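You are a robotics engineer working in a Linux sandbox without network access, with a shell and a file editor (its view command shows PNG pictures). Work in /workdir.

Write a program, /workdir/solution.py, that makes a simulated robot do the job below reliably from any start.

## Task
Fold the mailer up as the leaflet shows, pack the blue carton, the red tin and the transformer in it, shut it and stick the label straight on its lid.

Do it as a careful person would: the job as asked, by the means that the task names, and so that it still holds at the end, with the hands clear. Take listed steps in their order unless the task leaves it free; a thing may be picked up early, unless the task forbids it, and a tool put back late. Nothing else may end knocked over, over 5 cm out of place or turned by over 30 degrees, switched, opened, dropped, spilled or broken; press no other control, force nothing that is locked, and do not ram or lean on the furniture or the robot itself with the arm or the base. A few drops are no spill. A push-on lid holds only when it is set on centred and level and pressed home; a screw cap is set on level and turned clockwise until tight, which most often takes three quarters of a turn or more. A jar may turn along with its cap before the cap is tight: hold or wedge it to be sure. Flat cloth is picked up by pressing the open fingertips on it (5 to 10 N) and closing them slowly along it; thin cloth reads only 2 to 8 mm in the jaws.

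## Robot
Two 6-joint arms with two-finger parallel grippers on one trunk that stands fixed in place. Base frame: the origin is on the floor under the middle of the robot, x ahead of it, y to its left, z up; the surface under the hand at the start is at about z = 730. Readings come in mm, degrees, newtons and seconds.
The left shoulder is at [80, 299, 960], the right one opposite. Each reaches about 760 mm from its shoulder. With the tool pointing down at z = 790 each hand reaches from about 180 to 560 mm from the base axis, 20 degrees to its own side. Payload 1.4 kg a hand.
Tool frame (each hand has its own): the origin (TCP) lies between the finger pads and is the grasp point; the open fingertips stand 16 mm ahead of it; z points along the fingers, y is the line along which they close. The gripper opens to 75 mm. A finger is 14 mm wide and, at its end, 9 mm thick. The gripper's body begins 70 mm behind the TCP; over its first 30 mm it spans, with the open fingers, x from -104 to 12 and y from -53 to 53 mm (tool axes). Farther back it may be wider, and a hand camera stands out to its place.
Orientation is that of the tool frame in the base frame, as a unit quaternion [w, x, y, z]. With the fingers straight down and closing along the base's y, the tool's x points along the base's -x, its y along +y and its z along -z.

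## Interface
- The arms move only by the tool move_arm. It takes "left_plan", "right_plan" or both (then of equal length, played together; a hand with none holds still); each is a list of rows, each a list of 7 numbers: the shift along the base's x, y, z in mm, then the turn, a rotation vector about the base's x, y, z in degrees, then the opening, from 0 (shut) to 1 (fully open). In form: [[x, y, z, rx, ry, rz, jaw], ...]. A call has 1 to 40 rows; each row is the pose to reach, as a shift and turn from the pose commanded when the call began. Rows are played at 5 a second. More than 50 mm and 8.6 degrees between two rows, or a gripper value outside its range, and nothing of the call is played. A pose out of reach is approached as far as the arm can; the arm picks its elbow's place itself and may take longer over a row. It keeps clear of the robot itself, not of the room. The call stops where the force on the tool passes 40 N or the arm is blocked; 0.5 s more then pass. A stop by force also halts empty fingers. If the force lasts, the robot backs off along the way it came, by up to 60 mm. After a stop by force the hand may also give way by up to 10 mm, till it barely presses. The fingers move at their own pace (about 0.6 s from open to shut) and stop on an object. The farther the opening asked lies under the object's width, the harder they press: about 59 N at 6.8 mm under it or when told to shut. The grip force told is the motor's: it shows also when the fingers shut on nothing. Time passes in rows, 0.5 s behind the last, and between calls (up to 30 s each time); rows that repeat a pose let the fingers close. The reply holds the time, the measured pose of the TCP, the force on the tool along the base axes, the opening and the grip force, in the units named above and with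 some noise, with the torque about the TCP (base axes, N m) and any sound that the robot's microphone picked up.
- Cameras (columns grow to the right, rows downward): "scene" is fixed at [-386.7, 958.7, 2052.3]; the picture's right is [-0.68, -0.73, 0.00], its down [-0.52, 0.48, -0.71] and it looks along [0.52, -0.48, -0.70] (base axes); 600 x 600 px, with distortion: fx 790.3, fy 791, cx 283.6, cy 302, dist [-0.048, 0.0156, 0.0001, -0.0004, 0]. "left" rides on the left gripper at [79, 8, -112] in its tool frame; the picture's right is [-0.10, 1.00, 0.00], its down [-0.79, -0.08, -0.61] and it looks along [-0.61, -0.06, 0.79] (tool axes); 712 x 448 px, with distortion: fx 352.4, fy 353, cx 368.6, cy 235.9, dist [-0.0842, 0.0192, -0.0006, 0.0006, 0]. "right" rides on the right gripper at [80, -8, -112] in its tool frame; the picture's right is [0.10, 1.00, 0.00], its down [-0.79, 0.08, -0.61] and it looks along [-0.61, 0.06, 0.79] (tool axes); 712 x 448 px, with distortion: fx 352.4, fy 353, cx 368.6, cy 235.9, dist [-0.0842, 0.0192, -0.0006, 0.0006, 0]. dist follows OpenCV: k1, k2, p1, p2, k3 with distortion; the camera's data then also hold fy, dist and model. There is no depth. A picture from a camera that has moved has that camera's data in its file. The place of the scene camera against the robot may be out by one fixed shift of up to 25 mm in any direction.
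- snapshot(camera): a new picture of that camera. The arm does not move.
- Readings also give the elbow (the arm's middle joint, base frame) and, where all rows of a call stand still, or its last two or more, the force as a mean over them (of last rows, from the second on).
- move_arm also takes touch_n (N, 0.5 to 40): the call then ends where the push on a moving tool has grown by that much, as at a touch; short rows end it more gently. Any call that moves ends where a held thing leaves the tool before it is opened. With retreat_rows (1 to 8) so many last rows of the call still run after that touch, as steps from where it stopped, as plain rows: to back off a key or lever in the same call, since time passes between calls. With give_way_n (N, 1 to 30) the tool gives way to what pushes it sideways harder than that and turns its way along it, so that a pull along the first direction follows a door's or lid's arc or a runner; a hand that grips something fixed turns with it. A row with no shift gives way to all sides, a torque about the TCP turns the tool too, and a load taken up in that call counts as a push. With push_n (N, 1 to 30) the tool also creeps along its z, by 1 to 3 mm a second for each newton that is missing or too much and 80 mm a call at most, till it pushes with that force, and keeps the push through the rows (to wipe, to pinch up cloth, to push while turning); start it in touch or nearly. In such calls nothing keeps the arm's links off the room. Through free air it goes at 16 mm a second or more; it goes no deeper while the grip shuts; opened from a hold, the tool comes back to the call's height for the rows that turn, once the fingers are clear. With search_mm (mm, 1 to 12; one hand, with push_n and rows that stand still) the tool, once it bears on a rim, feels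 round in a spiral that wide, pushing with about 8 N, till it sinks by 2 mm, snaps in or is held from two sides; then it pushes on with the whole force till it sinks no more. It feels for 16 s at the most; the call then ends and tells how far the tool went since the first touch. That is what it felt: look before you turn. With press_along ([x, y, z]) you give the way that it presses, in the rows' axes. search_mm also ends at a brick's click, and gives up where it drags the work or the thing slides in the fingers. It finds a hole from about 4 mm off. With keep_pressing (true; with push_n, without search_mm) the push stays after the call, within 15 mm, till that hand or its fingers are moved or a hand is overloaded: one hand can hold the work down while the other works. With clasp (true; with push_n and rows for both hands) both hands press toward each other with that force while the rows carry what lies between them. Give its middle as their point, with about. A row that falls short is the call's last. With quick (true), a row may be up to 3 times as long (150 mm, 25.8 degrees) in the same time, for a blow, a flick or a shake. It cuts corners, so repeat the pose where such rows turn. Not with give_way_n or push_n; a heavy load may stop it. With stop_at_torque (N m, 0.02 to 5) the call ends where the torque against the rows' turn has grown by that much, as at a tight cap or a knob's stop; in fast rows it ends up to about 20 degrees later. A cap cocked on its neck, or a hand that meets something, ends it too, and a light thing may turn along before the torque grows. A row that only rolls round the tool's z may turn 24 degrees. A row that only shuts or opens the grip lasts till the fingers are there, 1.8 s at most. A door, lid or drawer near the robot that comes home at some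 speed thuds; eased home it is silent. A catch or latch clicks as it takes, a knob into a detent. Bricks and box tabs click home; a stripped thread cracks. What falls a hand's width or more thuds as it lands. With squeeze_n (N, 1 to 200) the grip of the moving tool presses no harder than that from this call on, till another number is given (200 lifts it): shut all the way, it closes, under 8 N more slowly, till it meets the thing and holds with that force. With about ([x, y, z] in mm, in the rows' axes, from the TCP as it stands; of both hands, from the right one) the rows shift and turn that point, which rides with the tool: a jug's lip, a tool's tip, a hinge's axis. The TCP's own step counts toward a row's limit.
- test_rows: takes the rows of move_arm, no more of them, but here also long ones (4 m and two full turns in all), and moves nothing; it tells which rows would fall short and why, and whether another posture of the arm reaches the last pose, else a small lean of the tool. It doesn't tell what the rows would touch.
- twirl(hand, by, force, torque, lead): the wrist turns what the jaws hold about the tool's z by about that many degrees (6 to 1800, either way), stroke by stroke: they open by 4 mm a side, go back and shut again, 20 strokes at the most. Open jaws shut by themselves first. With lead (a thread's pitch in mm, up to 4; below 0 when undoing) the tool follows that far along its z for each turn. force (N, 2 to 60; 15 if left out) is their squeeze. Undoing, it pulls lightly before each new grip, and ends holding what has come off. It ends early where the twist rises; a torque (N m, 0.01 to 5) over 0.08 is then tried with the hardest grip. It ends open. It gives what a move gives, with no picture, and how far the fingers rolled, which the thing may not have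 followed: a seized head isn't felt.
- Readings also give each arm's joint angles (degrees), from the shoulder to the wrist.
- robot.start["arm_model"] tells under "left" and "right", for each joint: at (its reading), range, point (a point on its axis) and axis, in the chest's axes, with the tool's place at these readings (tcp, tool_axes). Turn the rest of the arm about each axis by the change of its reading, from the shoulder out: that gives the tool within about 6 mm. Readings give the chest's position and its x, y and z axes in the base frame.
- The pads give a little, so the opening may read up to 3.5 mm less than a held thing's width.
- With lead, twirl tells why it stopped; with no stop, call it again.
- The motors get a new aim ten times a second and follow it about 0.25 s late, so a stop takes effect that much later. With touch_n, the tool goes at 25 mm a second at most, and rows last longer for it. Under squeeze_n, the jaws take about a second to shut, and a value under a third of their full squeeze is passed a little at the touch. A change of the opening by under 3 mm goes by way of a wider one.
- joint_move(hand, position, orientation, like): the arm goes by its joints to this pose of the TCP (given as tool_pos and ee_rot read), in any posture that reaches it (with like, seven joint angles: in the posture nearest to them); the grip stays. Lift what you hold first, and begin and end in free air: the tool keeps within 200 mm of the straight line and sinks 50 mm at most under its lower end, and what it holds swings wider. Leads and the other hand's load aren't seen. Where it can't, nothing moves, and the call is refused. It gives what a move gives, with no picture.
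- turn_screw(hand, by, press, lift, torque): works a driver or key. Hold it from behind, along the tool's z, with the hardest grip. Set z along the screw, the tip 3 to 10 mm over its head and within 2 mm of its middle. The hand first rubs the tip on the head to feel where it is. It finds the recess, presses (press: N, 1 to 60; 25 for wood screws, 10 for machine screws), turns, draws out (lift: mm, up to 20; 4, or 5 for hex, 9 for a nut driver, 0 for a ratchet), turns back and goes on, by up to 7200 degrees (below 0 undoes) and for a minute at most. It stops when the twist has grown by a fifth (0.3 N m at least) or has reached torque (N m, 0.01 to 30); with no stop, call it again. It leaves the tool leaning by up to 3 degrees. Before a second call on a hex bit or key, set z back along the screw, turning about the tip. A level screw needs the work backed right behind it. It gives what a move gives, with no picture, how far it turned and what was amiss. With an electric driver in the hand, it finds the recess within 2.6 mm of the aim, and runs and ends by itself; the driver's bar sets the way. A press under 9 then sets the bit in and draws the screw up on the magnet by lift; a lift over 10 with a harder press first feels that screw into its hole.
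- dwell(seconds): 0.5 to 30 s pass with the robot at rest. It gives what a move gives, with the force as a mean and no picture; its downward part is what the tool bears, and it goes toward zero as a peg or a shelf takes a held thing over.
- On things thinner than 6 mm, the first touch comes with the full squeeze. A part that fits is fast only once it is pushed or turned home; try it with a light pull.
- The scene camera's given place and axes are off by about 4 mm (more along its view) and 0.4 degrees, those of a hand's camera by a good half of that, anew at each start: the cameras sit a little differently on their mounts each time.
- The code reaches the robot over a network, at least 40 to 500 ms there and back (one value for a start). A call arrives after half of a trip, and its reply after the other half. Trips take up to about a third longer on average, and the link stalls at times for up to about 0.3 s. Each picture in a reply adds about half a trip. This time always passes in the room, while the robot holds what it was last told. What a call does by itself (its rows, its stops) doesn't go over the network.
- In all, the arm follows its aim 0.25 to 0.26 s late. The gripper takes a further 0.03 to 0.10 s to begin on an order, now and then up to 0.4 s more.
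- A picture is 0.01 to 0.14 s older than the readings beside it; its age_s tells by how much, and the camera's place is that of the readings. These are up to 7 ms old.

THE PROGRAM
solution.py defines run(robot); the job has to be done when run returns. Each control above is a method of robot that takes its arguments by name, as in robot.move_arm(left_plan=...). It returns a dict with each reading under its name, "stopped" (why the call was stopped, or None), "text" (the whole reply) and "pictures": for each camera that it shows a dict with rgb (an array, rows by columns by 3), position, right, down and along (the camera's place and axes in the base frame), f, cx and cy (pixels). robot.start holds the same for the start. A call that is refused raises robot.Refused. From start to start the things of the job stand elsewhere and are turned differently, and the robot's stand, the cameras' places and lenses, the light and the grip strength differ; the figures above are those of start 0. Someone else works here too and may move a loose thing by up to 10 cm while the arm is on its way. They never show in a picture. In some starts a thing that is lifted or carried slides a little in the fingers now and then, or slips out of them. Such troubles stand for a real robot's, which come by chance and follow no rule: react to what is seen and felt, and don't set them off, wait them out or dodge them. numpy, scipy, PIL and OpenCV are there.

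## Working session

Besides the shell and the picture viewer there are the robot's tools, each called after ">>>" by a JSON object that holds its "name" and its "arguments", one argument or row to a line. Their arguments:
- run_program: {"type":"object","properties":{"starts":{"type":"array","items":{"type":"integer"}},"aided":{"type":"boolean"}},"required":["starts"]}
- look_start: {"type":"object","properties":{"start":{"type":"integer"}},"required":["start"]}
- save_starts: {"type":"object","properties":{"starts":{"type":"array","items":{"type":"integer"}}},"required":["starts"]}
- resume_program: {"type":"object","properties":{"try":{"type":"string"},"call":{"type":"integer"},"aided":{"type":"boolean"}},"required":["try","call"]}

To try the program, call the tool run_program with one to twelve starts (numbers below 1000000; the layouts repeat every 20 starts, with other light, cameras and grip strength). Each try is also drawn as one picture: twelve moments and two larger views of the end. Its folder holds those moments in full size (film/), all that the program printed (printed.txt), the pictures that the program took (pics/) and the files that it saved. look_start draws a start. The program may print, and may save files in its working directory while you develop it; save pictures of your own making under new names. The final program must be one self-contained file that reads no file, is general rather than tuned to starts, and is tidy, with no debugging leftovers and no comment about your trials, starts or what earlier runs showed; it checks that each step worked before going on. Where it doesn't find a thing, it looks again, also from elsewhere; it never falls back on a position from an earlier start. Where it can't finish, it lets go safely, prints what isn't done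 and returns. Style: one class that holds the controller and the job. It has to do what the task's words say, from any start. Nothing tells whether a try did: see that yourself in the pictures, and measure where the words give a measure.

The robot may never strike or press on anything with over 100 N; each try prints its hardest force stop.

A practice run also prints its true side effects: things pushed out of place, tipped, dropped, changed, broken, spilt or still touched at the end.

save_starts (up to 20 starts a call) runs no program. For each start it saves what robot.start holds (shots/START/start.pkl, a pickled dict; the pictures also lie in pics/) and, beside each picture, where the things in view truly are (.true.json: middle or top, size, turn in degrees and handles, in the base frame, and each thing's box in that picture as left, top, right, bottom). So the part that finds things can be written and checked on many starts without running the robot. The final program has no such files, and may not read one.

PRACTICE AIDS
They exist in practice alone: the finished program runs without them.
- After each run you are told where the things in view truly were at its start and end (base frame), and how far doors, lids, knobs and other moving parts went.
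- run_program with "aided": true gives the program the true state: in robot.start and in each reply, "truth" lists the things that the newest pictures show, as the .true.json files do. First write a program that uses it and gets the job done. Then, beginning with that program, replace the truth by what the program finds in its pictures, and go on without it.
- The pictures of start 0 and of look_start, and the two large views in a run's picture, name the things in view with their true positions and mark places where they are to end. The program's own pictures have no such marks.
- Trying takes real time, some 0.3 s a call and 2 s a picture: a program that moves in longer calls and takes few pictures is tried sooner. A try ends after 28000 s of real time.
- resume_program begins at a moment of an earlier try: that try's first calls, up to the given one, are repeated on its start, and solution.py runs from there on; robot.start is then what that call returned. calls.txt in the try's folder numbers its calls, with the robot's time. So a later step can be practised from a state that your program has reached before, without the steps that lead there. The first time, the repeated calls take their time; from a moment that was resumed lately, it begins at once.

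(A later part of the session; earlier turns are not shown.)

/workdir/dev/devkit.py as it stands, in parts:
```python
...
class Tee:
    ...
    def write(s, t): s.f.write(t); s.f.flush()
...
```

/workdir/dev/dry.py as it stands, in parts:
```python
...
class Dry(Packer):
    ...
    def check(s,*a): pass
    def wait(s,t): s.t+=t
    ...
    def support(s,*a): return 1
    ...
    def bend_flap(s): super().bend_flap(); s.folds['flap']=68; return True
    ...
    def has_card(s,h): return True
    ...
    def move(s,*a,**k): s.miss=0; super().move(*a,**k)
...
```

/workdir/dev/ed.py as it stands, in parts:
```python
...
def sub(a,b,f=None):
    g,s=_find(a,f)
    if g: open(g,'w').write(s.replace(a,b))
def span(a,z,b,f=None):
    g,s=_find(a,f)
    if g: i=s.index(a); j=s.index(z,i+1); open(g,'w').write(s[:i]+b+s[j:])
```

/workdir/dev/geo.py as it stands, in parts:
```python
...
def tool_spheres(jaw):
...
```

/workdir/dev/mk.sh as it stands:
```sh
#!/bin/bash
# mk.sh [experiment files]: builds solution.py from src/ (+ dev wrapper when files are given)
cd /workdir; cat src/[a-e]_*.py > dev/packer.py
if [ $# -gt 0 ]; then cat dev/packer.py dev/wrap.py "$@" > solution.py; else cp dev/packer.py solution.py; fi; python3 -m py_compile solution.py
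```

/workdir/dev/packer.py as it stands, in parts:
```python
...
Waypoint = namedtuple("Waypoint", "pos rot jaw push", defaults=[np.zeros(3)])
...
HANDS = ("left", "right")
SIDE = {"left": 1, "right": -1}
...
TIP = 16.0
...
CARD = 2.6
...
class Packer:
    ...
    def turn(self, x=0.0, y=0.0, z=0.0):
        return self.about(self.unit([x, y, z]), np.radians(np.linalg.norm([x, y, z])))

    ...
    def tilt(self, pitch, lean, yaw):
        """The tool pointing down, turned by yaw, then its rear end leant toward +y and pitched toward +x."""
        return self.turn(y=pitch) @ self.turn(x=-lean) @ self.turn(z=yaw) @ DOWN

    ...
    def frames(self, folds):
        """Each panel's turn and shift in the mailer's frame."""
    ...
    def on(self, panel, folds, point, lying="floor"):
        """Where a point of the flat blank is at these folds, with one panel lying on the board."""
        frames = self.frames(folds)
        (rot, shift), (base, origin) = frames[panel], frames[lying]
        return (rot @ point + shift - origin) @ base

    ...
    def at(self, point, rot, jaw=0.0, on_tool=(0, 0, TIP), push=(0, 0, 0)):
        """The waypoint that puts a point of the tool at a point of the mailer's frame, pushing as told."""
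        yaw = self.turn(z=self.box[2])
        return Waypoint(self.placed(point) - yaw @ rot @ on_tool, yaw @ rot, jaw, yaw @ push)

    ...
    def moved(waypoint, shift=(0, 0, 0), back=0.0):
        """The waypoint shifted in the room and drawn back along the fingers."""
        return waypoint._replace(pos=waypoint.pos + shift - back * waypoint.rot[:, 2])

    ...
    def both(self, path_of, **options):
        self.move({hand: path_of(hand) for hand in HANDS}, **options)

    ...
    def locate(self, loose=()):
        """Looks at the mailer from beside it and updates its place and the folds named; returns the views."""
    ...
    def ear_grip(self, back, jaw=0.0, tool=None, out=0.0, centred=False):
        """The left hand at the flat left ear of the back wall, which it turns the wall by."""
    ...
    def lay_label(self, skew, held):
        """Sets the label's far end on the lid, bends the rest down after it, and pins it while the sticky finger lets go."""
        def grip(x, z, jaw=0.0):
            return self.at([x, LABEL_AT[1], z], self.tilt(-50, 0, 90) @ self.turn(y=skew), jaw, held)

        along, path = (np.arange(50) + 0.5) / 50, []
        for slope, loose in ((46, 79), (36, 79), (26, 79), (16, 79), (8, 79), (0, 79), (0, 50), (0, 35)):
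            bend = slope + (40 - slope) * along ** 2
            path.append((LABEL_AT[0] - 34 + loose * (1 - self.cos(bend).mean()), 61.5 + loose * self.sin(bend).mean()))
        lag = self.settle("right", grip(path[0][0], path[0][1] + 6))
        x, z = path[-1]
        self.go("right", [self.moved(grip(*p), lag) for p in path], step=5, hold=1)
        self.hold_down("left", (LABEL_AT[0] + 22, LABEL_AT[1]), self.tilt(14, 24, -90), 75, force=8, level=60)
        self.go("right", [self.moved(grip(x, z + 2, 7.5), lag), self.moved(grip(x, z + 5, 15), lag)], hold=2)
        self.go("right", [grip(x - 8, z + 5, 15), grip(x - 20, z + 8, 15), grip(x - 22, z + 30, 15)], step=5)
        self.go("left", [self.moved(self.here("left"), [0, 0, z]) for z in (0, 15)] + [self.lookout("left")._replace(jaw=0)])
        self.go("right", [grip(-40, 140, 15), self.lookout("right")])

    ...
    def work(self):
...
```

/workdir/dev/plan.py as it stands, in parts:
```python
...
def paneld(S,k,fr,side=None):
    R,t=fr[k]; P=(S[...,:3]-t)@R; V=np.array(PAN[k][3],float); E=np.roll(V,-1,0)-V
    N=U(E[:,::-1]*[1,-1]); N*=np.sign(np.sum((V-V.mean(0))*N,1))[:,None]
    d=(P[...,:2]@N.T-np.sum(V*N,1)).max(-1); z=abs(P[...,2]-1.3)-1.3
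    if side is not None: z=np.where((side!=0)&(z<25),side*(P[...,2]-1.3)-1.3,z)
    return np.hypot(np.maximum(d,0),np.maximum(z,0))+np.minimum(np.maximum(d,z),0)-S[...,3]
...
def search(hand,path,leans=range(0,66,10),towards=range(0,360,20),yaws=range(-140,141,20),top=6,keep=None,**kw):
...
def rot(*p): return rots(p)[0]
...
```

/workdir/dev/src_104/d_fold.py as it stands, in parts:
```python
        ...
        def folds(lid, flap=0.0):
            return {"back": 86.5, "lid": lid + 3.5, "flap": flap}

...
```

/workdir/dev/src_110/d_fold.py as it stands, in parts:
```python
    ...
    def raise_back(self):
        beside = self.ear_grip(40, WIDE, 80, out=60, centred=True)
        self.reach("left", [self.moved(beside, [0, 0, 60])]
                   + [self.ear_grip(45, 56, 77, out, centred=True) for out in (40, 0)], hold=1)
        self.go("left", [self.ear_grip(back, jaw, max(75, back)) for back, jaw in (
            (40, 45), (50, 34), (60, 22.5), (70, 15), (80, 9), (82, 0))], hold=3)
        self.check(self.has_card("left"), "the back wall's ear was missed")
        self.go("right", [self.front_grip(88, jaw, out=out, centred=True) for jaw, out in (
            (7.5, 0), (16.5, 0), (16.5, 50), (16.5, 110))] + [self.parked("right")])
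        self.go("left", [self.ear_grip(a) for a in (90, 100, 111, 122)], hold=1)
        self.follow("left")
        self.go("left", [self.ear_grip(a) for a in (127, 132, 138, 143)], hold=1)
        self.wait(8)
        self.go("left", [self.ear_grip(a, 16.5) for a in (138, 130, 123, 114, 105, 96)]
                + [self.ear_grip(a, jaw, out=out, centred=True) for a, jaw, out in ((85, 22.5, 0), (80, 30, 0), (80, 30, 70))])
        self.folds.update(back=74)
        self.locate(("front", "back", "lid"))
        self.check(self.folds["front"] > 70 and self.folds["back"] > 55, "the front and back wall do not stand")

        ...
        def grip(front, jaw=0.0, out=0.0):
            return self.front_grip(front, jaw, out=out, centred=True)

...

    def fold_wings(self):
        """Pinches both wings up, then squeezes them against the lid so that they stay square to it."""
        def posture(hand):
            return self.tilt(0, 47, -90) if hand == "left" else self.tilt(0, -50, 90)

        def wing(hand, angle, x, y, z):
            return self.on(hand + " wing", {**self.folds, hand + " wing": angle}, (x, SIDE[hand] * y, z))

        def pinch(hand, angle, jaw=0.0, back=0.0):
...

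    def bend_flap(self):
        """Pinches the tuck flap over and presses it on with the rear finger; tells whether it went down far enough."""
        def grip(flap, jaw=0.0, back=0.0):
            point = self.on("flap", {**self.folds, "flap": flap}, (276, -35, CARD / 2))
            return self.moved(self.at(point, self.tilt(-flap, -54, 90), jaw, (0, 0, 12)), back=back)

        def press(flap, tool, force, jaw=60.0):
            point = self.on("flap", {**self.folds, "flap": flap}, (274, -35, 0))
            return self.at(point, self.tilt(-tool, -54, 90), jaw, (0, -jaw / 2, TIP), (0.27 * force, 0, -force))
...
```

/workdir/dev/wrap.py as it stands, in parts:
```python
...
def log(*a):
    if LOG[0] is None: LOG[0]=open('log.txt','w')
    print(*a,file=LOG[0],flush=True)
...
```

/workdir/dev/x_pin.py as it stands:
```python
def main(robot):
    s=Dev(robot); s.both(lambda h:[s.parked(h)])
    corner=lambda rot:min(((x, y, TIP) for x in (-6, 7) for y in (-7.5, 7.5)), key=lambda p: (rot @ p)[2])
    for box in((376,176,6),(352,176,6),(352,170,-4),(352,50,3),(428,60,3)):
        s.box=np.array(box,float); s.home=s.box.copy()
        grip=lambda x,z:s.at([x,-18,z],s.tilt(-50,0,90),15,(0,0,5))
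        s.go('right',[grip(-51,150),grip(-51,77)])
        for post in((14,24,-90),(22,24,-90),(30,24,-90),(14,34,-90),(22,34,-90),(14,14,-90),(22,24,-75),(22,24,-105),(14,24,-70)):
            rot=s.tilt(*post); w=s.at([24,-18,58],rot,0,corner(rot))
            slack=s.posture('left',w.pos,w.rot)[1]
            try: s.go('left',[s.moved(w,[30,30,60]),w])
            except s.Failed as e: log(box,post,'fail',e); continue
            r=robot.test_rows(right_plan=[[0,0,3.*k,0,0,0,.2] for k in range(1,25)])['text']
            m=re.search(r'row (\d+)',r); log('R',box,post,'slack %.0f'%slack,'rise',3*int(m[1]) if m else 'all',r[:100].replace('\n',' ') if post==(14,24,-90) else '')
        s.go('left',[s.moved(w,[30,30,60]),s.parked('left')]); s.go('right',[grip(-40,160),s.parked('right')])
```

>>> {"name": "run_program", "arguments": {
  "starts": [19]
}}

```text
start 19: the program ran to its end; ended at 192 s after 104 calls; force stops 0; side effects: none; picture: runs/111_start19/film.png
truly, at the start (base frame, mm): mailer middle [372.0, 172.0, 742.0], turned -90.0 degrees; blue carton middle [612.0, 353.0, 752.0], turned -47.0 degrees; mailer inside top [376.0, 172.0, 744.0], turned -90.0 degrees; red tin middle [491.0, 373.0, 751.0], turned 141.0 degrees; transformer middle [393.0, 452.0, 752.0], turned 134.0 degrees; label middle [539.0, -104.0, 816.0], turned -90.0 degrees; mailer right front ear middle [285.0, 56.0, 742.0], turned to -0.0 degrees (shut 90.0, open 0.0); mailer left front ear middle [285.0, 288.0, 742.0], turned to -0.0 degrees (shut 90.0, open 0.0); mailer left inner wall middle [372.0, 358.0, 742.0], turned to -0.0 degrees (shut 90.0, open 0.0); mailer left wall top middle [372.0, 326.0, 742.0], turned to -0.0 degrees (shut 90.0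, open 0.0); mailer left outer wall middle [372.0, 294.0, 742.0], turned to 0.0 degrees (shut 90.0, open 0.0); mailer right wall top middle [371.0, 17.0, 742.0], turned to -0.0 degrees (shut 90.0, open 0.0); mailer right inner wall middle [371.0, -15.0, 742.0], turned to -0.0 degrees (shut 90.0, open 0.0); mailer right outer wall middle [371.0, 49.0, 742.0], turned to 0.0 degrees (shut 90.0, open 0.0); mailer front wall middle [284.0, 172.0, 742.0], turned to 0.0 degrees (shut 90.0, open 0.0); mailer left back ear middle [459.0, 287.0, 742.0], turned to 0.0 degrees (shut 90.0, open 0.0)
truly, at the end (base frame, mm): mailer middle [372.0, 172.0, 742.0], turned -90.0 degrees; blue carton middle [612.0, 353.0, 752.0], turned -47.0 degrees; mailer inside top [376.0, 172.0, 744.0], turned -90.0 degrees; red tin middle [491.0, 373.0, 751.0], turned 141.0 degrees; transformer middle [393.0, 452.0, 752.0], turned 134.0 degrees; label middle [539.0, -104.0, 816.0], turned -90.0 degrees; mailer left front ear middle [285.0, 288.0, 742.0], turned to -0.0 degrees (shut 90.0, open 0.0); mailer left inner wall middle [372.0, 358.0, 742.0], turned to -0.0 degrees (shut 90.0, open 0.0); mailer left wall top middle [372.0, 326.0, 742.0], turned to -0.0 degrees (shut 90.0, open 0.0); mailer left outer wall middle [372.0, 294.0, 742.0], turned to 0.0 degrees (shut 90.0, open 0.0); mailer front wall middle [284.0, 172.0, 742.0], turned to 0.0 degrees (shut 90.0, open 0.0); mailer left back ear middle [459.0, 287.0, 742.0], turned to 0.0 degrees (shut 90.0, open 0.0); packing board middle [442.0, 171.0, 735.0], turned -90.0 degrees; mailer back wall middle [460.0, 171.0, 742.0], turned to -0.0 degrees (shut 90.0, open 0.0); mailer left lid wing middle [548.0, 274.0, 742.0], turned to 0.0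 degrees (shut 90.0, open 0.0); mailer right front ear middle [285.0, 56.0, 742.0], turned to -0.0 degrees (shut 90.0, open 0.0)
truly, parts that move: mailer right front ear turns from 90 (shut) to 0 (open) degrees: -0 at the start, -0 to -0 on the way, -0 at the end; mailer left front ear turns from 90 (shut) to 0 (open) degrees: -0 at the start, -0 to -0 on the way, -0 at the end; mailer left inner wall turns from 90 (shut) to 0 (open) degrees: -0 at the start, -0 to -0 on the way, -0 at the end; mailer left wall top turns from 90 (shut) to 0 (open) degrees: -0 at the start, -0 to -0 on the way, -0 at the end; mailer left outer wall turns from 90 (shut) to 0 (open) degrees: 0 at the start, 0 to 0 on the way, 0 at the end; mailer right wall top turns from 90 (shut) to 0 (open) degrees: -0 at the start, -0 to -0 on the way, -0 at the end; mailer right inner wall turns from 90 (shut) to 0 (open) degrees: -0 at the start, -0 to -0 on the way, -0 at the end; mailer right outer wall turns from 90 (shut) to 0 (open) degrees: 0 at the start, 0 to 0 on the way, 0 at the end
```

```bash
cd /workdir; grep -v "^#" runs/111_start19/log.txt | cut -c1-220
```

```text
R (376, 176, 6) (14, 24, -90) slack 36 rise 69 right hand would fall short: row 23, 24 (row 23: the arm would meet the other arm; short by 3.0 mm a
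R (376, 176, 6) (22, 24, -90) slack 24 rise 42 
R (376, 176, 6) (30, 24, -90) slack 12 rise 21 
R (376, 176, 6) (14, 34, -90) slack 41 rise all 
R (376, 176, 6) (22, 34, -90) slack 30 rise 57 
R (376, 176, 6) (14, 14, -90) slack 31 rise 51 
R (376, 176, 6) (22, 24, -75) slack 23 rise 36 
R (376, 176, 6) (22, 24, -105) slack 26 rise 54 
R (376, 176, 6) (14, 24, -70) slack 34 rise 57 
R (352, 176, 6) (14, 24, -90) slack 40 rise 54 right hand would fall short: row 18, 19, 20, 21, 22, 23, 24 (row 18: the arm would meet the other ar
R (352, 176, 6) (22, 24, -90) slack 29 rise 33 
R (352, 176, 6) (30, 24, -90) slack 17 rise 18 
R (352, 176, 6) (14, 34, -90) slack 45 rise 69 
R (352, 176, 6) (22, 34, -90) slack 34 rise 45 
R (352, 176, 6) (14, 14, -90) slack 34 rise 42 
R (352, 176, 6) (22, 24, -75) slack 27 rise 27 
R (352, 176, 6) (22, 24, -105) slack 30 rise 42 
R (352, 176, 6) (14, 24, -70) slack 38 rise 45 
R (352, 170, -4) (14, 24, -90) slack 35 rise 42 right hand would fall short: row 14, 15, 16, 17, 18, 19, 20, 21, 22, 23, 24 (row 14: the arm would m
R (352, 170, -4) (22, 24, -90) slack 23 rise 18 
   ! #29 left SHORT: row 6 (row 6: the arm would meet the other arm; short by 14.0 mm and 0.0 degrees)
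R (352, 170, -4) (30, 24, -90) slack 11 rise 3 
R (352, 170, -4) (14, 34, -90) slack 37 rise 45 
R (352, 170, -4) (22, 34, -90) slack 26 rise 27 
R (352, 170, -4) (14, 14, -90) slack 31 rise 21 
R (352, 170, -4) (22, 24, -75) slack 22 rise 9 
R (352, 170, -4) (22, 24, -105) slack 24 rise 27 
R (352, 170, -4) (14, 24, -70) slack 33 rise 30 
R (352, 50, 3) (14, 24, -90) slack 41 rise all every row is in reach
R (352, 50, 3) (22, 24, -90) slack 29 rise all 
R (352, 50, 3) (30, 24, -90) slack 17 rise all 
R (352, 50, 3) (14, 34, -90) slack 52 rise all 
R (352, 50, 3) (22, 34, -90) slack 40 rise all 
R (352, 50, 3) (14, 14, -90) slack 30 rise all 
R (352, 50, 3) (22, 24, -75) slack 27 rise all 
R (352, 50, 3) (22, 24, -105) slack 31 rise all 
R (352, 50, 3) (14, 24, -70) slack 38 rise all 
R (428, 60, 3) (14, 24, -90) slack 25 rise all every row is in reach
R (428, 60, 3) (22, 24, -90) slack 8 rise 27 
R (428, 60, 3) (30, 24, -90) slack -20 rise 12 
R (428, 60, 3) (14, 34, -90) slack 36 rise all 
R (428, 60, 3) (22, 34, -90) slack 22 rise all 
R (428, 60, 3) (14, 14, -90) slack 12 rise 33 
(428, 60, 3) (22, 24, -75) fail the left hand cannot reach [467.  56. 848.]
R (428, 60, 3) (22, 24, -105) slack 13 rise 51 
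R (428, 60, 3) (14, 24, -70) slack 21 rise 57 
real 159 s
```

```bash
cd /workdir; python3 - <<'E'
s=open('dev/x_pin.py').read()
import re
s=re.sub(r'for post in\(.*\):\n',"for post in[(14,24,-90)]+list(product((10,4,-2),(24,34),(-90,-102))):\n",s)
s=s.replace("((376,176,6),(352,176,6),(352,170,-4),(352,50,3),(428,60,3))","((376,176,6),(345,176,-5),(345,50,3))").replace("3.*k","4.*k").replace("3*int","4*int").replace(",r[:100].replace('\\n',' ') if post==(14,24,-90) else ''",",'toward',(lambda m:2*int(m[1]) if m else 'all')(re.search(r'row (\d+)',robot.test_rows(right_plan=[[2.*k,0,-.3*k,0,0,0,.2] for k in range(1,40)])['text']))")
open('dev/x_pin.py','w').write(s)
E
cat dev/x_pin.py; dev/mk.sh dev/x_pin.py
```

```text
def main(robot):
    s=Dev(robot); s.both(lambda h:[s.parked(h)])
    corner=lambda rot:min(((x, y, TIP) for x in (-6, 7) for y in (-7.5, 7.5)), key=lambda p: (rot @ p)[2])
    for box in((376,176,6),(345,176,-5),(345,50,3)):
        s.box=np.array(box,float); s.home=s.box.copy()
        grip=lambda x,z:s.at([x,-18,z],s.tilt(-50,0,90),15,(0,0,5))
        s.go('right',[grip(-51,150),grip(-51,77)])
        for post in[(14,24,-90)]+list(product((10,4,-2),(24,34),(-90,-102))):
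            rot=s.tilt(*post); w=s.at([24,-18,58],rot,0,corner(rot))
            slack=s.posture('left',w.pos,w.rot)[1]
            try: s.go('left',[s.moved(w,[30,30,60]),w])
            except s.Failed as e: log(box,post,'fail',e); continue
            r=robot.test_rows(right_plan=[[0,0,4.*k,0,0,0,.2] for k in range(1,25)])['text']
            m=re.search(r'row (\d+)',r); log('R',box,post,'slack %.0f'%slack,'rise',4*int(m[1]) if m else 'all','toward',(lambda m:2*int(m[1]) if m else 'all')(re.search(r'row (\d+)',robot.test_rows(right_plan=[[2.*k,0,-.3*k,0,0,0,.2] for k in range(1,40)])['text'])))
        s.go('left',[s.moved(w,[30,30,60]),s.parked('left')]); s.go('right',[grip(-40,160),s.parked('right')])<stdin>:4: SyntaxWarning: invalid escape sequence '\d'
```

>>> {"name": "run_program", "arguments": {
  "starts": [19],
  "aided": true
}}

```text
start 19: the program ran to its end; ended at 155 s after 127 calls; force stops 0; side effects: none; picture: runs/112_start19/film.png
truly, at the start (base frame, mm): mailer middle [372.0, 172.0, 742.0], turned -90.0 degrees; blue carton middle [612.0, 353.0, 752.0], turned -47.0 degrees; mailer inside top [376.0, 172.0, 744.0], turned -90.0 degrees; red tin middle [491.0, 373.0, 751.0], turned 141.0 degrees; transformer middle [393.0, 452.0, 752.0], turned 134.0 degrees; label middle [539.0, -104.0, 816.0], turned -90.0 degrees; mailer right front ear middle [285.0, 56.0, 742.0], turned to -0.0 degrees (shut 90.0, open 0.0); mailer left front ear middle [285.0, 288.0, 742.0], turned to -0.0 degrees (shut 90.0, open 0.0); mailer left inner wall middle [372.0, 358.0, 742.0], turned to -0.0 degrees (shut 90.0, open 0.0); mailer left wall top middle [372.0, 326.0, 742.0], turned to -0.0 degrees (shut 90.0, open 0.0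); mailer left outer wall middle [372.0, 294.0, 742.0], turned to 0.0 degrees (shut 90.0, open 0.0); mailer right wall top middle [371.0, 17.0, 742.0], turned to -0.0 degrees (shut 90.0, open 0.0); mailer right inner wall middle [371.0, -15.0, 742.0], turned to -0.0 degrees (shut 90.0, open 0.0); mailer right outer wall middle [371.0, 49.0, 742.0], turned to 0.0 degrees (shut 90.0, open 0.0); mailer front wall middle [284.0, 172.0, 742.0], turned to 0.0 degrees (shut 90.0, open 0.0); mailer left back ear middle [459.0, 287.0, 742.0], turned to 0.0 degrees (shut 90.0, open 0.0)
truly, at the end (base frame, mm): mailer middle [372.0, 172.0, 742.0], turned -90.0 degrees; blue carton middle [612.0, 353.0, 752.0], turned -47.0 degrees; mailer inside top [376.0, 172.0, 744.0], turned -90.0 degrees; red tin middle [491.0, 373.0, 751.0], turned 141.0 degrees; transformer middle [393.0, 452.0, 752.0], turned 134.0 degrees; label middle [539.0, -104.0, 816.0], turned -90.0 degrees; mailer left front ear middle [285.0, 288.0, 742.0], turned to -0.0 degrees (shut 90.0, open 0.0); mailer left inner wall middle [372.0, 358.0, 742.0], turned to -0.0 degrees (shut 90.0, open 0.0); mailer left wall top middle [372.0, 326.0, 742.0], turned to -0.0 degrees (shut 90.0, open 0.0); mailer left outer wall middle [372.0, 294.0, 742.0], turned to 0.0 degrees (shut 90.0, open 0.0); mailer front wall middle [284.0, 172.0, 742.0], turned to 0.0 degrees (shut 90.0, open 0.0); mailer left back ear middle [459.0, 287.0, 742.0], turned to 0.0 degrees (shut 90.0, open 0.0); packing board middle [442.0, 171.0, 735.0], turned -90.0 degrees; mailer back wall middle [460.0, 171.0, 742.0], turned to -0.0 degrees (shut 90.0, open 0.0); mailer left lid wing middle [548.0, 274.0, 742.0], turned to 0.0 degrees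 (shut 90.0, open 0.0); mailer right inner wall middle [371.0, -15.0, 742.0], turned to -0.0 degrees (shut 90.0, open 0.0)
truly, parts that move: mailer right front ear turns from 90 (shut) to 0 (open) degrees: -0 at the start, -0 to -0 on the way, -0 at the end; mailer left front ear turns from 90 (shut) to 0 (open) degrees: -0 at the start, -0 to -0 on the way, -0 at the end; mailer left inner wall turns from 90 (shut) to 0 (open) degrees: -0 at the start, -0 to -0 on the way, -0 at the end; mailer left wall top turns from 90 (shut) to 0 (open) degrees: -0 at the start, -0 to -0 on the way, -0 at the end; mailer left outer wall turns from 90 (shut) to 0 (open) degrees: 0 at the start, 0 to 0 on the way, 0 at the end; mailer right wall top turns from 90 (shut) to 0 (open) degrees: -0 at the start, -0 to -0 on the way, -0 at the end; mailer right inner wall turns from 90 (shut) to 0 (open) degrees: -0 at the start, -0 to -0 on the way, -0 at the end; mailer right outer wall turns from 90 (shut) to 0 (open) degrees: 0 at the start, 0 to 0 on the way, 0 at the end
```

```bash
cd /workdir; grep -v "^#" runs/112_start19/log.txt | cut -c1-220
```

```text
R (376, 176, 6) (14, 24, -90) slack 36 rise 72 toward all
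R (376, 176, 6) (10, 24, -90) slack 42 rise 84 toward all
R (376, 176, 6) (10, 24, -102) slack 41 rise 96 toward all
R (376, 176, 6) (10, 34, -90) slack 47 rise all toward all
R (376, 176, 6) (10, 34, -102) slack 38 rise all toward all
R (376, 176, 6) (4, 24, -90) slack 51 rise all toward all
R (376, 176, 6) (4, 24, -102) slack 42 rise all toward all
R (376, 176, 6) (4, 34, -90) slack 51 rise all toward all
R (376, 176, 6) (4, 34, -102) slack 39 rise all toward all
R (376, 176, 6) (-2, 24, -90) slack 54 rise all toward all
R (376, 176, 6) (-2, 24, -102) slack 43 rise all toward all
R (376, 176, 6) (-2, 34, -90) slack 51 rise all toward all
R (376, 176, 6) (-2, 34, -102) slack 40 rise all toward all
R (345, 176, -5) (14, 24, -90) slack 35 rise 16 toward all
R (345, 176, -5) (10, 24, -90) slack 40 rise 28 toward all
R (345, 176, -5) (10, 24, -102) slack 32 rise 36 toward all
R (345, 176, -5) (10, 34, -90) slack 39 rise 32 toward all
R (345, 176, -5) (10, 34, -102) slack 27 rise 40 toward all
R (345, 176, -5) (4, 24, -90) slack 45 rise 48 toward all
R (345, 176, -5) (4, 24, -102) slack 33 rise 48 toward all
R (345, 176, -5) (4, 34, -90) slack 40 rise 64 toward all
R (345, 176, -5) (4, 34, -102) slack 28 rise 60 toward all
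R (345, 176, -5) (-2, 24, -90) slack 45 rise 60 toward all
R (345, 176, -5) (-2, 24, -102) slack 34 rise 72 toward all
R (345, 176, -5) (-2, 34, -90) slack 40 rise 72 toward all
R (345, 176, -5) (-2, 34, -102) slack 29 rise 84 toward all
R (345, 50, 3) (14, 24, -90) slack 42 rise all toward all
R (345, 50, 3) (10, 24, -90) slack 47 rise all toward all
R (345, 50, 3) (10, 24, -102) slack 49 rise all toward all
R (345, 50, 3) (10, 34, -90) slack 55 rise all toward all
R (345, 50, 3) (10, 34, -102) slack 55 rise all toward all
R (345, 50, 3) (4, 24, -90) slack 55 rise all toward all
R (345, 50, 3) (4, 24, -102) slack 54 rise all toward all
R (345, 50, 3) (4, 34, -90) slack 59 rise all toward all
R (345, 50, 3) (4, 34, -102) slack 58 rise all toward all
R (345, 50, 3) (-2, 24, -90) slack 61 rise all toward all
R (345, 50, 3) (-2, 24, -102) slack 60 rise all toward all
R (345, 50, 3) (-2, 34, -90) slack 62 rise all toward all
R (345, 50, 3) (-2, 34, -102) slack 59 rise all toward all
real 105 s
```

```bash
cd /workdir; for f in runs/1{04,06,07,09,10}_start*/log.txt; do echo -n "$(echo $f | cut -d/ -f2) "; python3 - $f <<'E'
import re,sys
L=open(sys.argv[1]).read()
if '== step 2' in L:
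    a,b=L.split('== step 2'); B=re.findall(r' B=(\S+)',a)[-1]; lid=(re.findall(r' lid=(\S+)',a) or ['0'])[-1]; M=re.findall(r'M\(\S+ y\S+',a)[-1]
    r=[l for l in b.split('\n') if 'raise_back:2' in l][0]
    print('B',B,'lid',lid,M,'|',re.sub(r' (blue|red |tran)\([^)]*\)','',r.split('raise_back:2')[1]))
else: print()
E
done
```

```text
104_start20 B 38.6 lid 0 M(384,175,743) y-1 |  M(383,175,743) y-1 t0 l e(3,0,3) F(3,3,-2) w56.1
104_start21 B 39.4 lid 0 M(338,126,743) y0 |  M(338,125,743) y0 t0 l e(1,1,3) F(2,0,-2) w55.5
104_start23 B 39.4 lid 0 M(429,57,743) y1 |  M(428,56,743) y1 t0 l e(0,-1,0) F(-5,0,1) w55.4
104_start26 B 38.9 lid 0 M(332,61,743) y-1 |  M(331,61,743) y-1 t0 l e(1,-0,0) F(2,0,-1) w55.5
104_start28 B 38.9 lid 0 M(342,68,743) y0 |  M(341,68,743) y0 t0 l e(-1,-3,-3) F(2,4,5) w55.7
104_start29 B 39.5 lid 0 M(337,67,743) y0 |  l e(4,-1,0) F(4,0,-0) w56.6
104_start32 B 38.6 lid 0 M(337,170,743) y1 |  M(337,169,743) y1 t0 l e(1,-1,2) F(3,1,-2) w55.8
104_start33 B 39.4 lid 0 M(381,117,743) y0 |  M(380,117,743) y0 t0 l e(2,0,1) F(2,0,-0) w56.3
104_start35 B 38.6 lid 0 M(346,78,743) y-2 |  M(345,77,743) y-2 t0 l e(0,-1,-2) F(2,3,2) w55.7
104_start36 B 39.8 lid 0 M(340,53,743) y1 |  l e(-2,-1,-3) F(-0,5,7) w55.8
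104_start37 B 38.9 lid 0 M(336,169,743) y1 |  M(335,168,743) y0 t0 l e(0,-1,1) F(-0,0,-2) w56.1
104_start39 B 38.6 lid 0 M(381,174,743) y-1 |  M(379,174,743) y-1 t1 l e(-4,-2,-1) F(3,3,4) w55.9
106_start20 B 39.2 lid 0 M(383,175,743) y-1 |  M(382,175,743) y-1 t0 l e(1,0,2) F(2,1,-1) w56.2
106_start21 B 39.3 lid 0 M(334,126,743) y-1 |  l e(1,-2,3) F(2,0,-1) w55.9
106_start23 B 39.5 lid 0 M(430,58,743) y1 |  M(429,58,743) y1 t0 l e(2,-2,2) F(3,0,-2) w55.6
106_start24 B 38.8 lid 0 M(380,165,743) y0 |  M(379,165,743) y0 t0 l e(3,-1,1) F(3,2,-2) w56.1
106_start25 B 38.9 lid 0 M(338,168,743) y0 |  M(337,168,743) y0 t0 l e(1,-2,-0) F(-1,1,-0) w55.8
106_start27 B 39.4 lid 0 M(338,78,743) y0 |  M(337,78,743) y0 t0 l e(-1,-3,1) F(-0,2,3) w55.9
106_start28 B 39.2 lid 0 M(340,67,743) y-1 |  M(339,67,743) y-1 t0 l e(-0,-3,-4) F(2,4,6) w55.5
106_start29 B 39.4 lid 0 M(349,69,743) y0 |  M(349,68,743) y0 t0 l e(5,-0,2) F(2,0,-1) w56.0
106_start33 B 39 lid 0 M(383,116,743) y-1 |  M(381,116,743) y0 t0 l e(3,0,2) F(4,1,-1) w56.3
106_start35 B 38.9 lid 0 M(348,77,743) y-2 |  M(347,75,743) y-3 t0 l e(-5,-1,-6) F(0,6,7) w55.5
106_start37 B 38.8 lid 0 M(338,168,743) y0 |  M(337,168,743) y0 t0 l e(1,-1,2) F(3,2,-2) w55.5
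106_start39 B 39.1 lid 0 M(379,173,743) y-1 |  M(378,172,743) y-1 t0 l e(-2,-3,-2) F(5,4,2) w55.8
107_start20 B 38.8 lid 0 M(385,176,743) y-1 |  M(384,176,743) y-1 t0 l e(3,-1,3) F(3,2,-2) w55.7
107_start21 B 38.9 lid 0 M(337,127,743) y0 |  l e(1,-2,3) F(2,1,-2) w55.8
107_start23 B 39.3 lid 0 M(429,58,743) y1 |  M(428,57,743) y1 t0 l e(2,-0,2) F(0,0,-2) w55.3
107_start24 B 39.1 lid 0 M(382,168,743) y0 |  M(381,168,743) y0 t0 l e(3,-1,2) F(0,0,-2) w56.0
107_start26 B 39.3 lid 0 M(327,62,743) y0 |  M(326,62,743) y-1 t0 l e(2,-0,2) F(2,1,-1) w55.7
107_start27 B 39.7 lid 0 M(339,75,743) y0 |  l e(-1,-2,0) F(-0,-0,1) w56.1
107_start28 B 39.3 lid 0 M(337,67,743) y-1 |  M(337,66,743) y-1 t0 l e(-2,-2,-3) F(1,5,5) w55.6
107_start29 B 39.8 lid 0 M(340,66,743) y0 |  l e(2,-1,1) F(2,-1,-2) w56.0
107_start33 B 38.8 lid 0 M(378,117,743) y0 |  l e(3,-1,1) F(3,1,-2) w56.0
107_start36 B 41.3 lid 0 M(341,51,743) y0 |  M(340,51,743) y0 t0 l e(-2,-1,-2) F(3,3,4) w56.0
107_start37 B 38.5 lid 0 M(339,167,743) y1 |  M(338,167,743) y0 t1 l e(1,-1,1) F(3,2,-2) w55.6
107_start39 B 38.8 lid 0 M(376,173,743) y0 |  M(375,173,743) y0 t0 l e(-2,-3,-1) F(4,2,2) w56.0
109_start26 B 39 lid 0 M(328,62,743) y-1 |  M(328,61,743) y-2 t0 eFR=-1.4 l e(2,-0,1) F(2,1,-2) w56.0
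109_start28 B 38.7 lid 0 M(338,68,743) y-1 |  M(338,67,743) y-1 t0 eFR=-0.3 l e(-0,-1,-3) F(-1,6,8) w55.6
109_start36 B 39.7 lid 0 M(341,49,743) y-1 |  M(341,49,743) y-2 t0 l e(-3,-1,-3) F(1,3,5) w55.7
109_start40 B 39.5 lid 0 M(381,172,743) y-1 |  l e(3,-0,1) F(3,1,-1) w55.9
109_start42 B 39 lid 0 M(334,66,743) y0 |  M(333,66,743) y-1 t0 l e(1,-0,2) F(2,1,-2) w56.1
109_start51 B 39.7 lid 0 M(338,55,743) y1 |  M(337,54,743) y0 t0 l e(-2,-0,-3) F(2,4,6) w55.6
110_start52 B 38.8 lid 0 M(337,171,743) y0 |  M(337,171,743) y1 t0 l e(3,-1,1) F(3,1,-1) w56.0
110_start53 B 39.1 lid 0 M(381,116,743) y0 |  M(380,116,743) y0 t1 l e(2,-1,2) F(-2,-0,0) w55.9
110_start54 B 39.6 lid 0 M(390,110,743) y0 |  M(389,111,743) y0 t0 l e(2,-0,2) F(3,0,-1) w55.3
110_start55 B 39.9 lid 0 M(345,76,743) y-2 |  M(344,76,743) y-2 t0 l e(-2,-0,0) F(3,2,1) w55.7
110_start56 B 38.9 lid 0 M(347,52,743) y-1 |  l e(-2,-3,-2) F(0,6,8) w55.2
110_start57 B 38.8 lid 0 M(342,171,743) y1 |  l e(2,-1,3) F(3,1,-2) w55.9
110_start58 B 39.3 lid 0 M(435,66,743) y1 |  M(434,66,743) y1 t0 l e(2,0,2) F(4,-0,-1) w55.9
110_start59 B 39.6 lid 0 M(379,175,743) y0 |  M(378,175,743) y0 t0 l e(-0,-1,-0) F(4,3,2) w56.1
110_start60 B 39.3 lid 0 M(382,178,743) y-1 |  M(381,177,743) y-1 t0 l e(2,-1,0) F(3,2,-1) w55.8
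110_start61 B 39.2 lid 0 M(336,126,743) y-1 |  l e(1,0,2) F(3,2,-2) w56.2
110_start62 B 39.4 lid 0 M(336,66,743) y-1 |  M(335,66,743) y-1 t0 l e(3,-2,2) F(3,0,-1) w56.0
110_start68 B 39 lid 0 M(340,69,743) y-1 |  M(339,68,743) y-1 t0 eFR=0.4 l e(1,-2,-3) F(2,4,5) w55.9
```

```bash
cd /workdir; sed -n '/== step 1 /,/== step 2/p' runs/110_start56/log.txt | grep -v "look l\|look r" | sed -E 's/ (blue|red |tran)\([^)]*\)//g' | cut -c1-200 | tail -12; sed -n 130,138p runs/110_start56/calls.txt; grep -n "calibrated\|fit " runs/110_start56/log.txt | head -3
```

```text
#121 lift_floor:24 M(399,49,801) y0 t86 F=4.6 B=85.8 r e(-3,-3,-4) F(-4,-3,-1) w75.1
#122 lift_floor:25
#123 lift_floor:26 M(371,49,792) y0 t57 F=1.9 B=56.4 oL=0.2 r e(-3,-1,-2) F(-1,-1,0) w75.1
#124 lift_floor:27 M(366,49,789) y0 t51 B=51 oL=1.4 r e(2,1,2) F(1,2,-0) w19.1
#125 lift_floor:28 M(367,49,790) y0 t52 B=52 r e(0,1,-0) F(1,-1,1) w2.0
#126 raise_front:6 eFR=-1.9 l e(-1,1,-0) F(-1,0,-1) w0.0
#127 raise_front:13 M(347,51,742) y-1 t0 F=116 B=40.9 r e(-13,-2,-3) F(4,-5,10) w2.0
#128 raise_front:15 M(351,49,742) y-4 t0 F=139 eFL=-4.9 eFR=-5.1 oL=0 r e(1,4,4) F(-4,-2,14) w16.3
#129 raise_front:16 F=142 eFL=-10.7 eFR=-10.7
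#130 raise_front:17 M(356,49,742) y-4 t0 F=77.4 eFL=-1.1 eFR=-1.1 r e(1,1,2) F(2,1,-2) w16.9
#131 raise_front:19 M(347,52,743) y-1 t0 F=87.5 B=38.9 r e(-2,0,-1) F(2,2,-0) w2.1
== step 2 the back wall call 132 clock 217 real 318
130 214.3 s move_arm
131 216.2 s move_arm
132 217.4 s dwell
133 226.6 s move_arm
134 227.9 s move_arm
135 228.9 s move_arm
136 231.5 s move_arm
137 237.6 s move_arm
138 240.3 s move_arm
4:  fit 14 [0.8 1.  1.2 0.6 1.2 0.4 0.6 0.6 0.7 0.7 0.6 0.7 1.  0.7] [-1.2 -0.4 -3.3] [-0.7  0.6 -1.5]
5:  fit 22 [0.8 1.  1.2 0.6 1.2 0.4 0.6 0.6 0.7 0.7 0.6 1.  0.9 0.8 0.7 0.7 0.5 0.5 0.5 0.5 0.7 0.7] [-1.2 -0.4 -3.3] [ 0.1  1.1 -5.8]
6:  calibrated [327.9  48.6  -0.5] offs [-1.1 -1.4 -0.5]
```

```bash
cd /workdir; dev/mk.sh; cat > dev/t7.py <<'E'
import sys; sys.path.insert(0,'/workdir/dev')
from dry import *
d=Dry(2); d.box=np.zeros(3)
def clear(w,A,dx=0,dy=0):
    S,L=plan.tool_spheres(w.jaw/75); L=np.array(L); S=np.c_[S[:,:3]@w.rot.T+w.pos-[dx,dy,741],S[:,3]]
    fr=plan.frames(A); out={}
    for k in('B','eBL','wL','lid','oL','tL','iL','F','eFL','floor'):
        D=plan.paneld(S,k,fr)
        for sg in '-+':
            m=np.char.endswith(L,sg); out[k+sg]=D[m].min()
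        m=~np.char.endswith(L,'+')&~np.char.endswith(L,'-'); out[k+'b']=D[m].min()
    return ' '.join('%s %.0f'%(k,v) for v,k in sorted((v,k) for k,v in out.items())[:4])
if __name__=='__main__':
  for nm,w in(('now',d.ear_grip(45,56,77,0,centred=True)),('next',d.ear_grip(40,45,75))):
    print(nm,w.pos+16*w.rot[:,2]-[0,0,741])
    for dx in(-8,-4,0,4,8): print('  dx',dx,clear(w,{'F':87,'B':39},dx))
E
python3 dev/t7.py
```

```text
now [ 88.7 108.   31. ]
  dx -8 wL- -2 wLb 15 eBL+ 20 eBL- 23
  dx -4 wL- -1 wLb 16 eBL- 19 B- 22
  dx 0 wL- 0 eBL- 15 wLb 18 B- 20
  dx 4 wL- 2 eBL- 12 B- 18 wLb 19
  dx 8 wL- 3 eBL- 8 B- 17 wLb 21
next [ 70.3 108.   33.1]
  dx -8 eBL- -0 wL- 5 B- 14 wLb 21
  dx -4 eBL- -4 wL- 8 B- 14 lid- 22
  dx 0 eBL- -5 wL- 11 B- 14 lid- 22
  dx 4 eBL- -5 B- 14 wL- 14 lid- 22
  dx 8 eBL- -3 B- 14 wL- 18 lid- 22
```

```bash
cd /workdir; cat > dev/t8.py <<'E'
from t7 import *
for out in(0,7,10):
  a,b=d.ear_grip(45,56,77,out,centred=True),d.ear_grip(40,45,75)
  for sh in(0,.33,.66):
    w=Waypoint(a.pos+sh*(b.pos-a.pos),a.rot,45 if sh else 56)
    print('out',out,sh,' | '.join(clear(w,{'F':87,'B':39},dx)[:18] for dx in(-8,0,8)))
for nm,A in(('square',{'F':87,'B':72}),):
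  for w in(d.ear_grip(72,52,80,0,centred=True),d.ear_grip(66,34,80)): print(nm,' | '.join(clear(w,A,dx)[:18] for dx in(-5,0,5)))
E
cd dev; python3 t8.py
```

```text
out 0 0 wL- -2 wLb 15 eBL+ | wL- 0 eBL- 15 wLb  | wL- 3 eBL- 8 B- 17
out 0 0.33 wL- 1 eBL- 12 wLb  | wL- 4 eBL- 4 B- 15 | eBL- -3 wL- 8 B- 1
out 0 0.66 wL- 2 eBL- 6 B- 15 | eBL- -2 wL- 6 B- 1 | eBL- -5 wL- 12 B- 
out 7 0 wL- 4 eBL+ 20 wLb  | wL- 6 eBL- 16 wLb  | eBL- 8 wL- 9 B- 23
out 7 0.33 wL- 5 eBL- 12 eBL+ | eBL- 4 wL- 8 B- 20 | eBL- -3 wL- 11 B- 
out 7 0.66 wL- 5 eBL- 6 B- 18 | eBL- -2 wL- 8 B- 1 | eBL- -5 wL- 14 B- 
out 10 0 wL- 7 eBL+ 20 eBL- | wL- 9 eBL- 16 eBL+ | eBL- 8 wL- 11 B- 2
out 10 0.33 wL- 6 eBL- 12 eBL+ | eBL- 4 wL- 9 B- 21 | eBL- -3 wL- 13 B- 
out 10 0.66 wL- 5 eBL- 6 B- 19 | eBL- -2 wL- 9 B- 1 | eBL- -5 wL- 14 B- 
square wLb 12 eBL+ 20 lid | wLb 14 wL- 21 lidb | wLb 13 wL- 18 eBL-
square eBL- 8 wL- 11 wLb  | eBL- 3 wL- 9 wLb 1 | eBL- -2 wL- 9 wLb 
```

```bash
cd /workdir; cat > dev/e112.py <<'E'
import sys; sys.path.insert(0,'/workdir/dev'); from ed import *
sub('''[self.ear_grip(45, 56, 77, out, centred=True) for out in (40, 0)]''','''[self.ear_grip(45, 56, 77, out, centred=True) for out in (40, 8)]''')
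sub('''self.tilt(14, 24, -90), 75, force=8''','''self.tilt(5, 28, -90), 75, force=8''')
sub('''grip(x - 22, z + 30, 15)]''','''grip(x - 22, z + 25, 15)]''')
span('''    def fold_wings(self):''','''    def bend_flap(self):''','''    def on_wing(self, hand, angle, x, y, z):
        return self.on(hand + " wing", {**self.folds, hand + " wing": angle}, (x, SIDE[hand] * y, z))

    def beside_lid(self, hand):
        return self.tilt(0, 47, -90) if hand == "left" else self.tilt(0, -50, 90)

    def pinch_wings(self):
        """Bends both wings of the lid at once, so that the mailer does not turn; they spring back half way."""
        def pinch(hand, angle, jaw=0.0, back=0.0):
            rot = self.turn(z=SIDE[hand] * angle) @ self.beside_lid(hand)
            return self.moved(self.at(self.on_wing(hand, angle, 187.5, 118, CARD / 2), rot, jaw), back=back)

        caught, empty = {}, HANDS
        for rest in (0, 50, 25):
            self.move({h: [pinch(h, rest, 45, back=70), pinch(h, rest, 45)] for h in empty}, hold=1)
            self.move({h: [pinch(h, rest, 22.5), pinch(h, rest)] for h in empty}, hold=3)
            caught |= {h: rest for h in empty if self.has_card(h)}
            empty = [h for h in empty if h not in caught]
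            if not empty:
                break
            self.move({h: [pinch(h, rest, 45)] * 3 + [pinch(h, rest, 45, back=70)] for h in empty})
        self.check(not empty, "a wing of the lid was missed")
        self.both(lambda h: [pinch(h, max(angle, caught[h])) for angle in (15, 30, 45, 60, 72, 84)], hold=8)
        self.both(lambda h: [pinch(h, 70), pinch(h, 55), pinch(h, 48, 11), pinch(h, 46, 22.5), pinch(h, 46, 22.5, 50)])
        self.folds.update({hand + " wing": 44 for hand in HANDS})

    def squeeze_wings(self):
        """Sweeps both wings in and squeezes them against the lid, so that they stay square to it."""
        def claw(hand, angle, force=0.0, gap=42.0, out=0.0):
            return self.at(self.on_wing(hand, angle, 185.5, 115, 0) + [0, SIDE[hand] * out, 0], self.beside_lid(hand), gap,
                           (-6, -SIDE[hand] * gap / 2, TIP), (0, -SIDE[hand] * force, 0))

        def release(hand, gap, out=0.0):
            point = self.on("lid", self.folds, (185.5, SIDE[hand] * 56, -gap / 12)) + [0, SIDE[hand] * out, 0.4 * out]
            return self.at(point, self.beside_lid(hand), gap, (-6, SIDE[hand] * gap / 2, TIP))

        self.both(lambda h: [claw(h, 28, out=45), claw(h, 35, out=8)], hold=1)
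        self.both(lambda h: [claw(h, *pose) for pose in ((45, 1), (60, 2), (75, 3), (90, 4), (105, 4))], step=12, hold=1)
        self.both(lambda h: [claw(h, *pose) for pose in ((118, 4, 36), (130, 3, 29), (141, 2.5, 23), (152, 2, 15.5 + 1.5 * SIDE[h]))],
                  step=12, hold=1)
        self.wait(2)
        self.both(lambda h: [release(h, *pose) for pose in ((30,), (50,), (70,), (70,), (70,), (70, 40), (70, 100))], step=20)
        self.folds.update({hand + " wing": 88 for hand in HANDS})

    def fold_wings(self):
        """A squeeze that drags the mailer along has had one wing only, and is done again."""
        self.pinch_wings()
        self.locate(("lid",))
        for _ in range(3):
            before = self.box[:2]
            self.squeeze_wings()
            views = self.locate(("lid", "flap"))
            if np.linalg.norm(self.box[:2] - before) < 7:
                break
        self.check(all(self.support(views, {}, {hand + " wing": 45}) > 0 for hand in HANDS), "the lid's wings did not stay in")

''')
E
cat dev/ed.py; python3 dev/e112.py; dev/mk.sh; grep -n "def bend_flap" -B3 src/d_fold.py; for b in "(0,0,0)" "(3,10,4.5)"; do BY=true BOX=$b K=10:11 LIM="shelf=4,arm=25,board=3,joint=2" python3 dev/dry.py 19c59 17c57 3c23 6c26; done; K=7:8 LIM="shelf=4,arm=6,board=3,joint=1" python3 dev/dry.py 19c59 17c57 3c23 6c26 16c56 18c58
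```

```text
import glob
def _find(a,f=None):
    hits=[(g,open(g).read()) for g in ([f] if f else sorted(glob.glob('/workdir/src/*.py')))]
    hits=[(g,s) for g,s in hits if a in s]
    if len(hits)!=1 or hits[0][1].count(a)!=1: print('NO UNIQUE MATCH',[(g,s.count(a)) for g,s in hits],repr(a[:70])); return None,None
    return hits[0]
def sub(a,b,f=None):
    g,s=_find(a,f)
    if g: open(g,'w').write(s.replace(a,b))
def span(a,z,b,f=None):
    g,s=_find(a,f)
    if g: i=s.index(a); j=s.index(z,i+1); open(g,'w').write(s[:i]+b+s[j:])
422-                break
423-        self.check(all(self.support(views, {}, {hand + " wing": 45}) > 0 for hand in HANDS), "the lid's wings did not stay in")
424-
425:    def bend_flap(self):
3 peek<see_label#12 r6
sim time 89
hold_down:8 l arm body/body 19c59:23 17c57:23 3c23:23 6c26:23
lay_label:13 r arm body/fin- 19c59:17 17c57:17 3c23:17 6c26:17
lay_label:14 r arm body/fin- 19c59:20 17c57:20 3c23:20 6c26:20
lay_label:14 r shelf body 6c26:3
3 peek<see_label#12 r6
sim time 90
hold_down:8 l arm body/body 19c59:23 17c57:23 3c23:23 6c26:23
label_in_hand:4 l arm body/motor 19c59:25 17c57:25 3c23:15 6c26:22
label_in_hand:8 l arm body/motor 19c59:25 17c57:25 3c23:15 6c26:22
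lay_label:13 r arm body/fin- 19c59:17 17c57:17 3c23:17 6c26:17
lay_label:14 r arm body/fin- 19c59:20 17c57:20 3c23:20 6c26:20
lay_label:14 r shelf body 6c26:1
sim time 27
```

```bash
cd /workdir; cat > dev/x_claw.py <<'E'
class Pre(Dev):
    first=True
    def squeeze_wings(s):
        keep=s.box
        if s.first and s.home[1]>60 and s.home[0]<345 and s.home[1]<100: s.box=s.box-[10,0,0]; log('  claw perturbed')
        s.first=False; super().squeeze_wings(); s.box=keep
def main(robot):
    Pre(robot).work()
E
dev/mk.sh dev/x_claw.py; cp -r src dev/src_113
```

```text
(no output)
```

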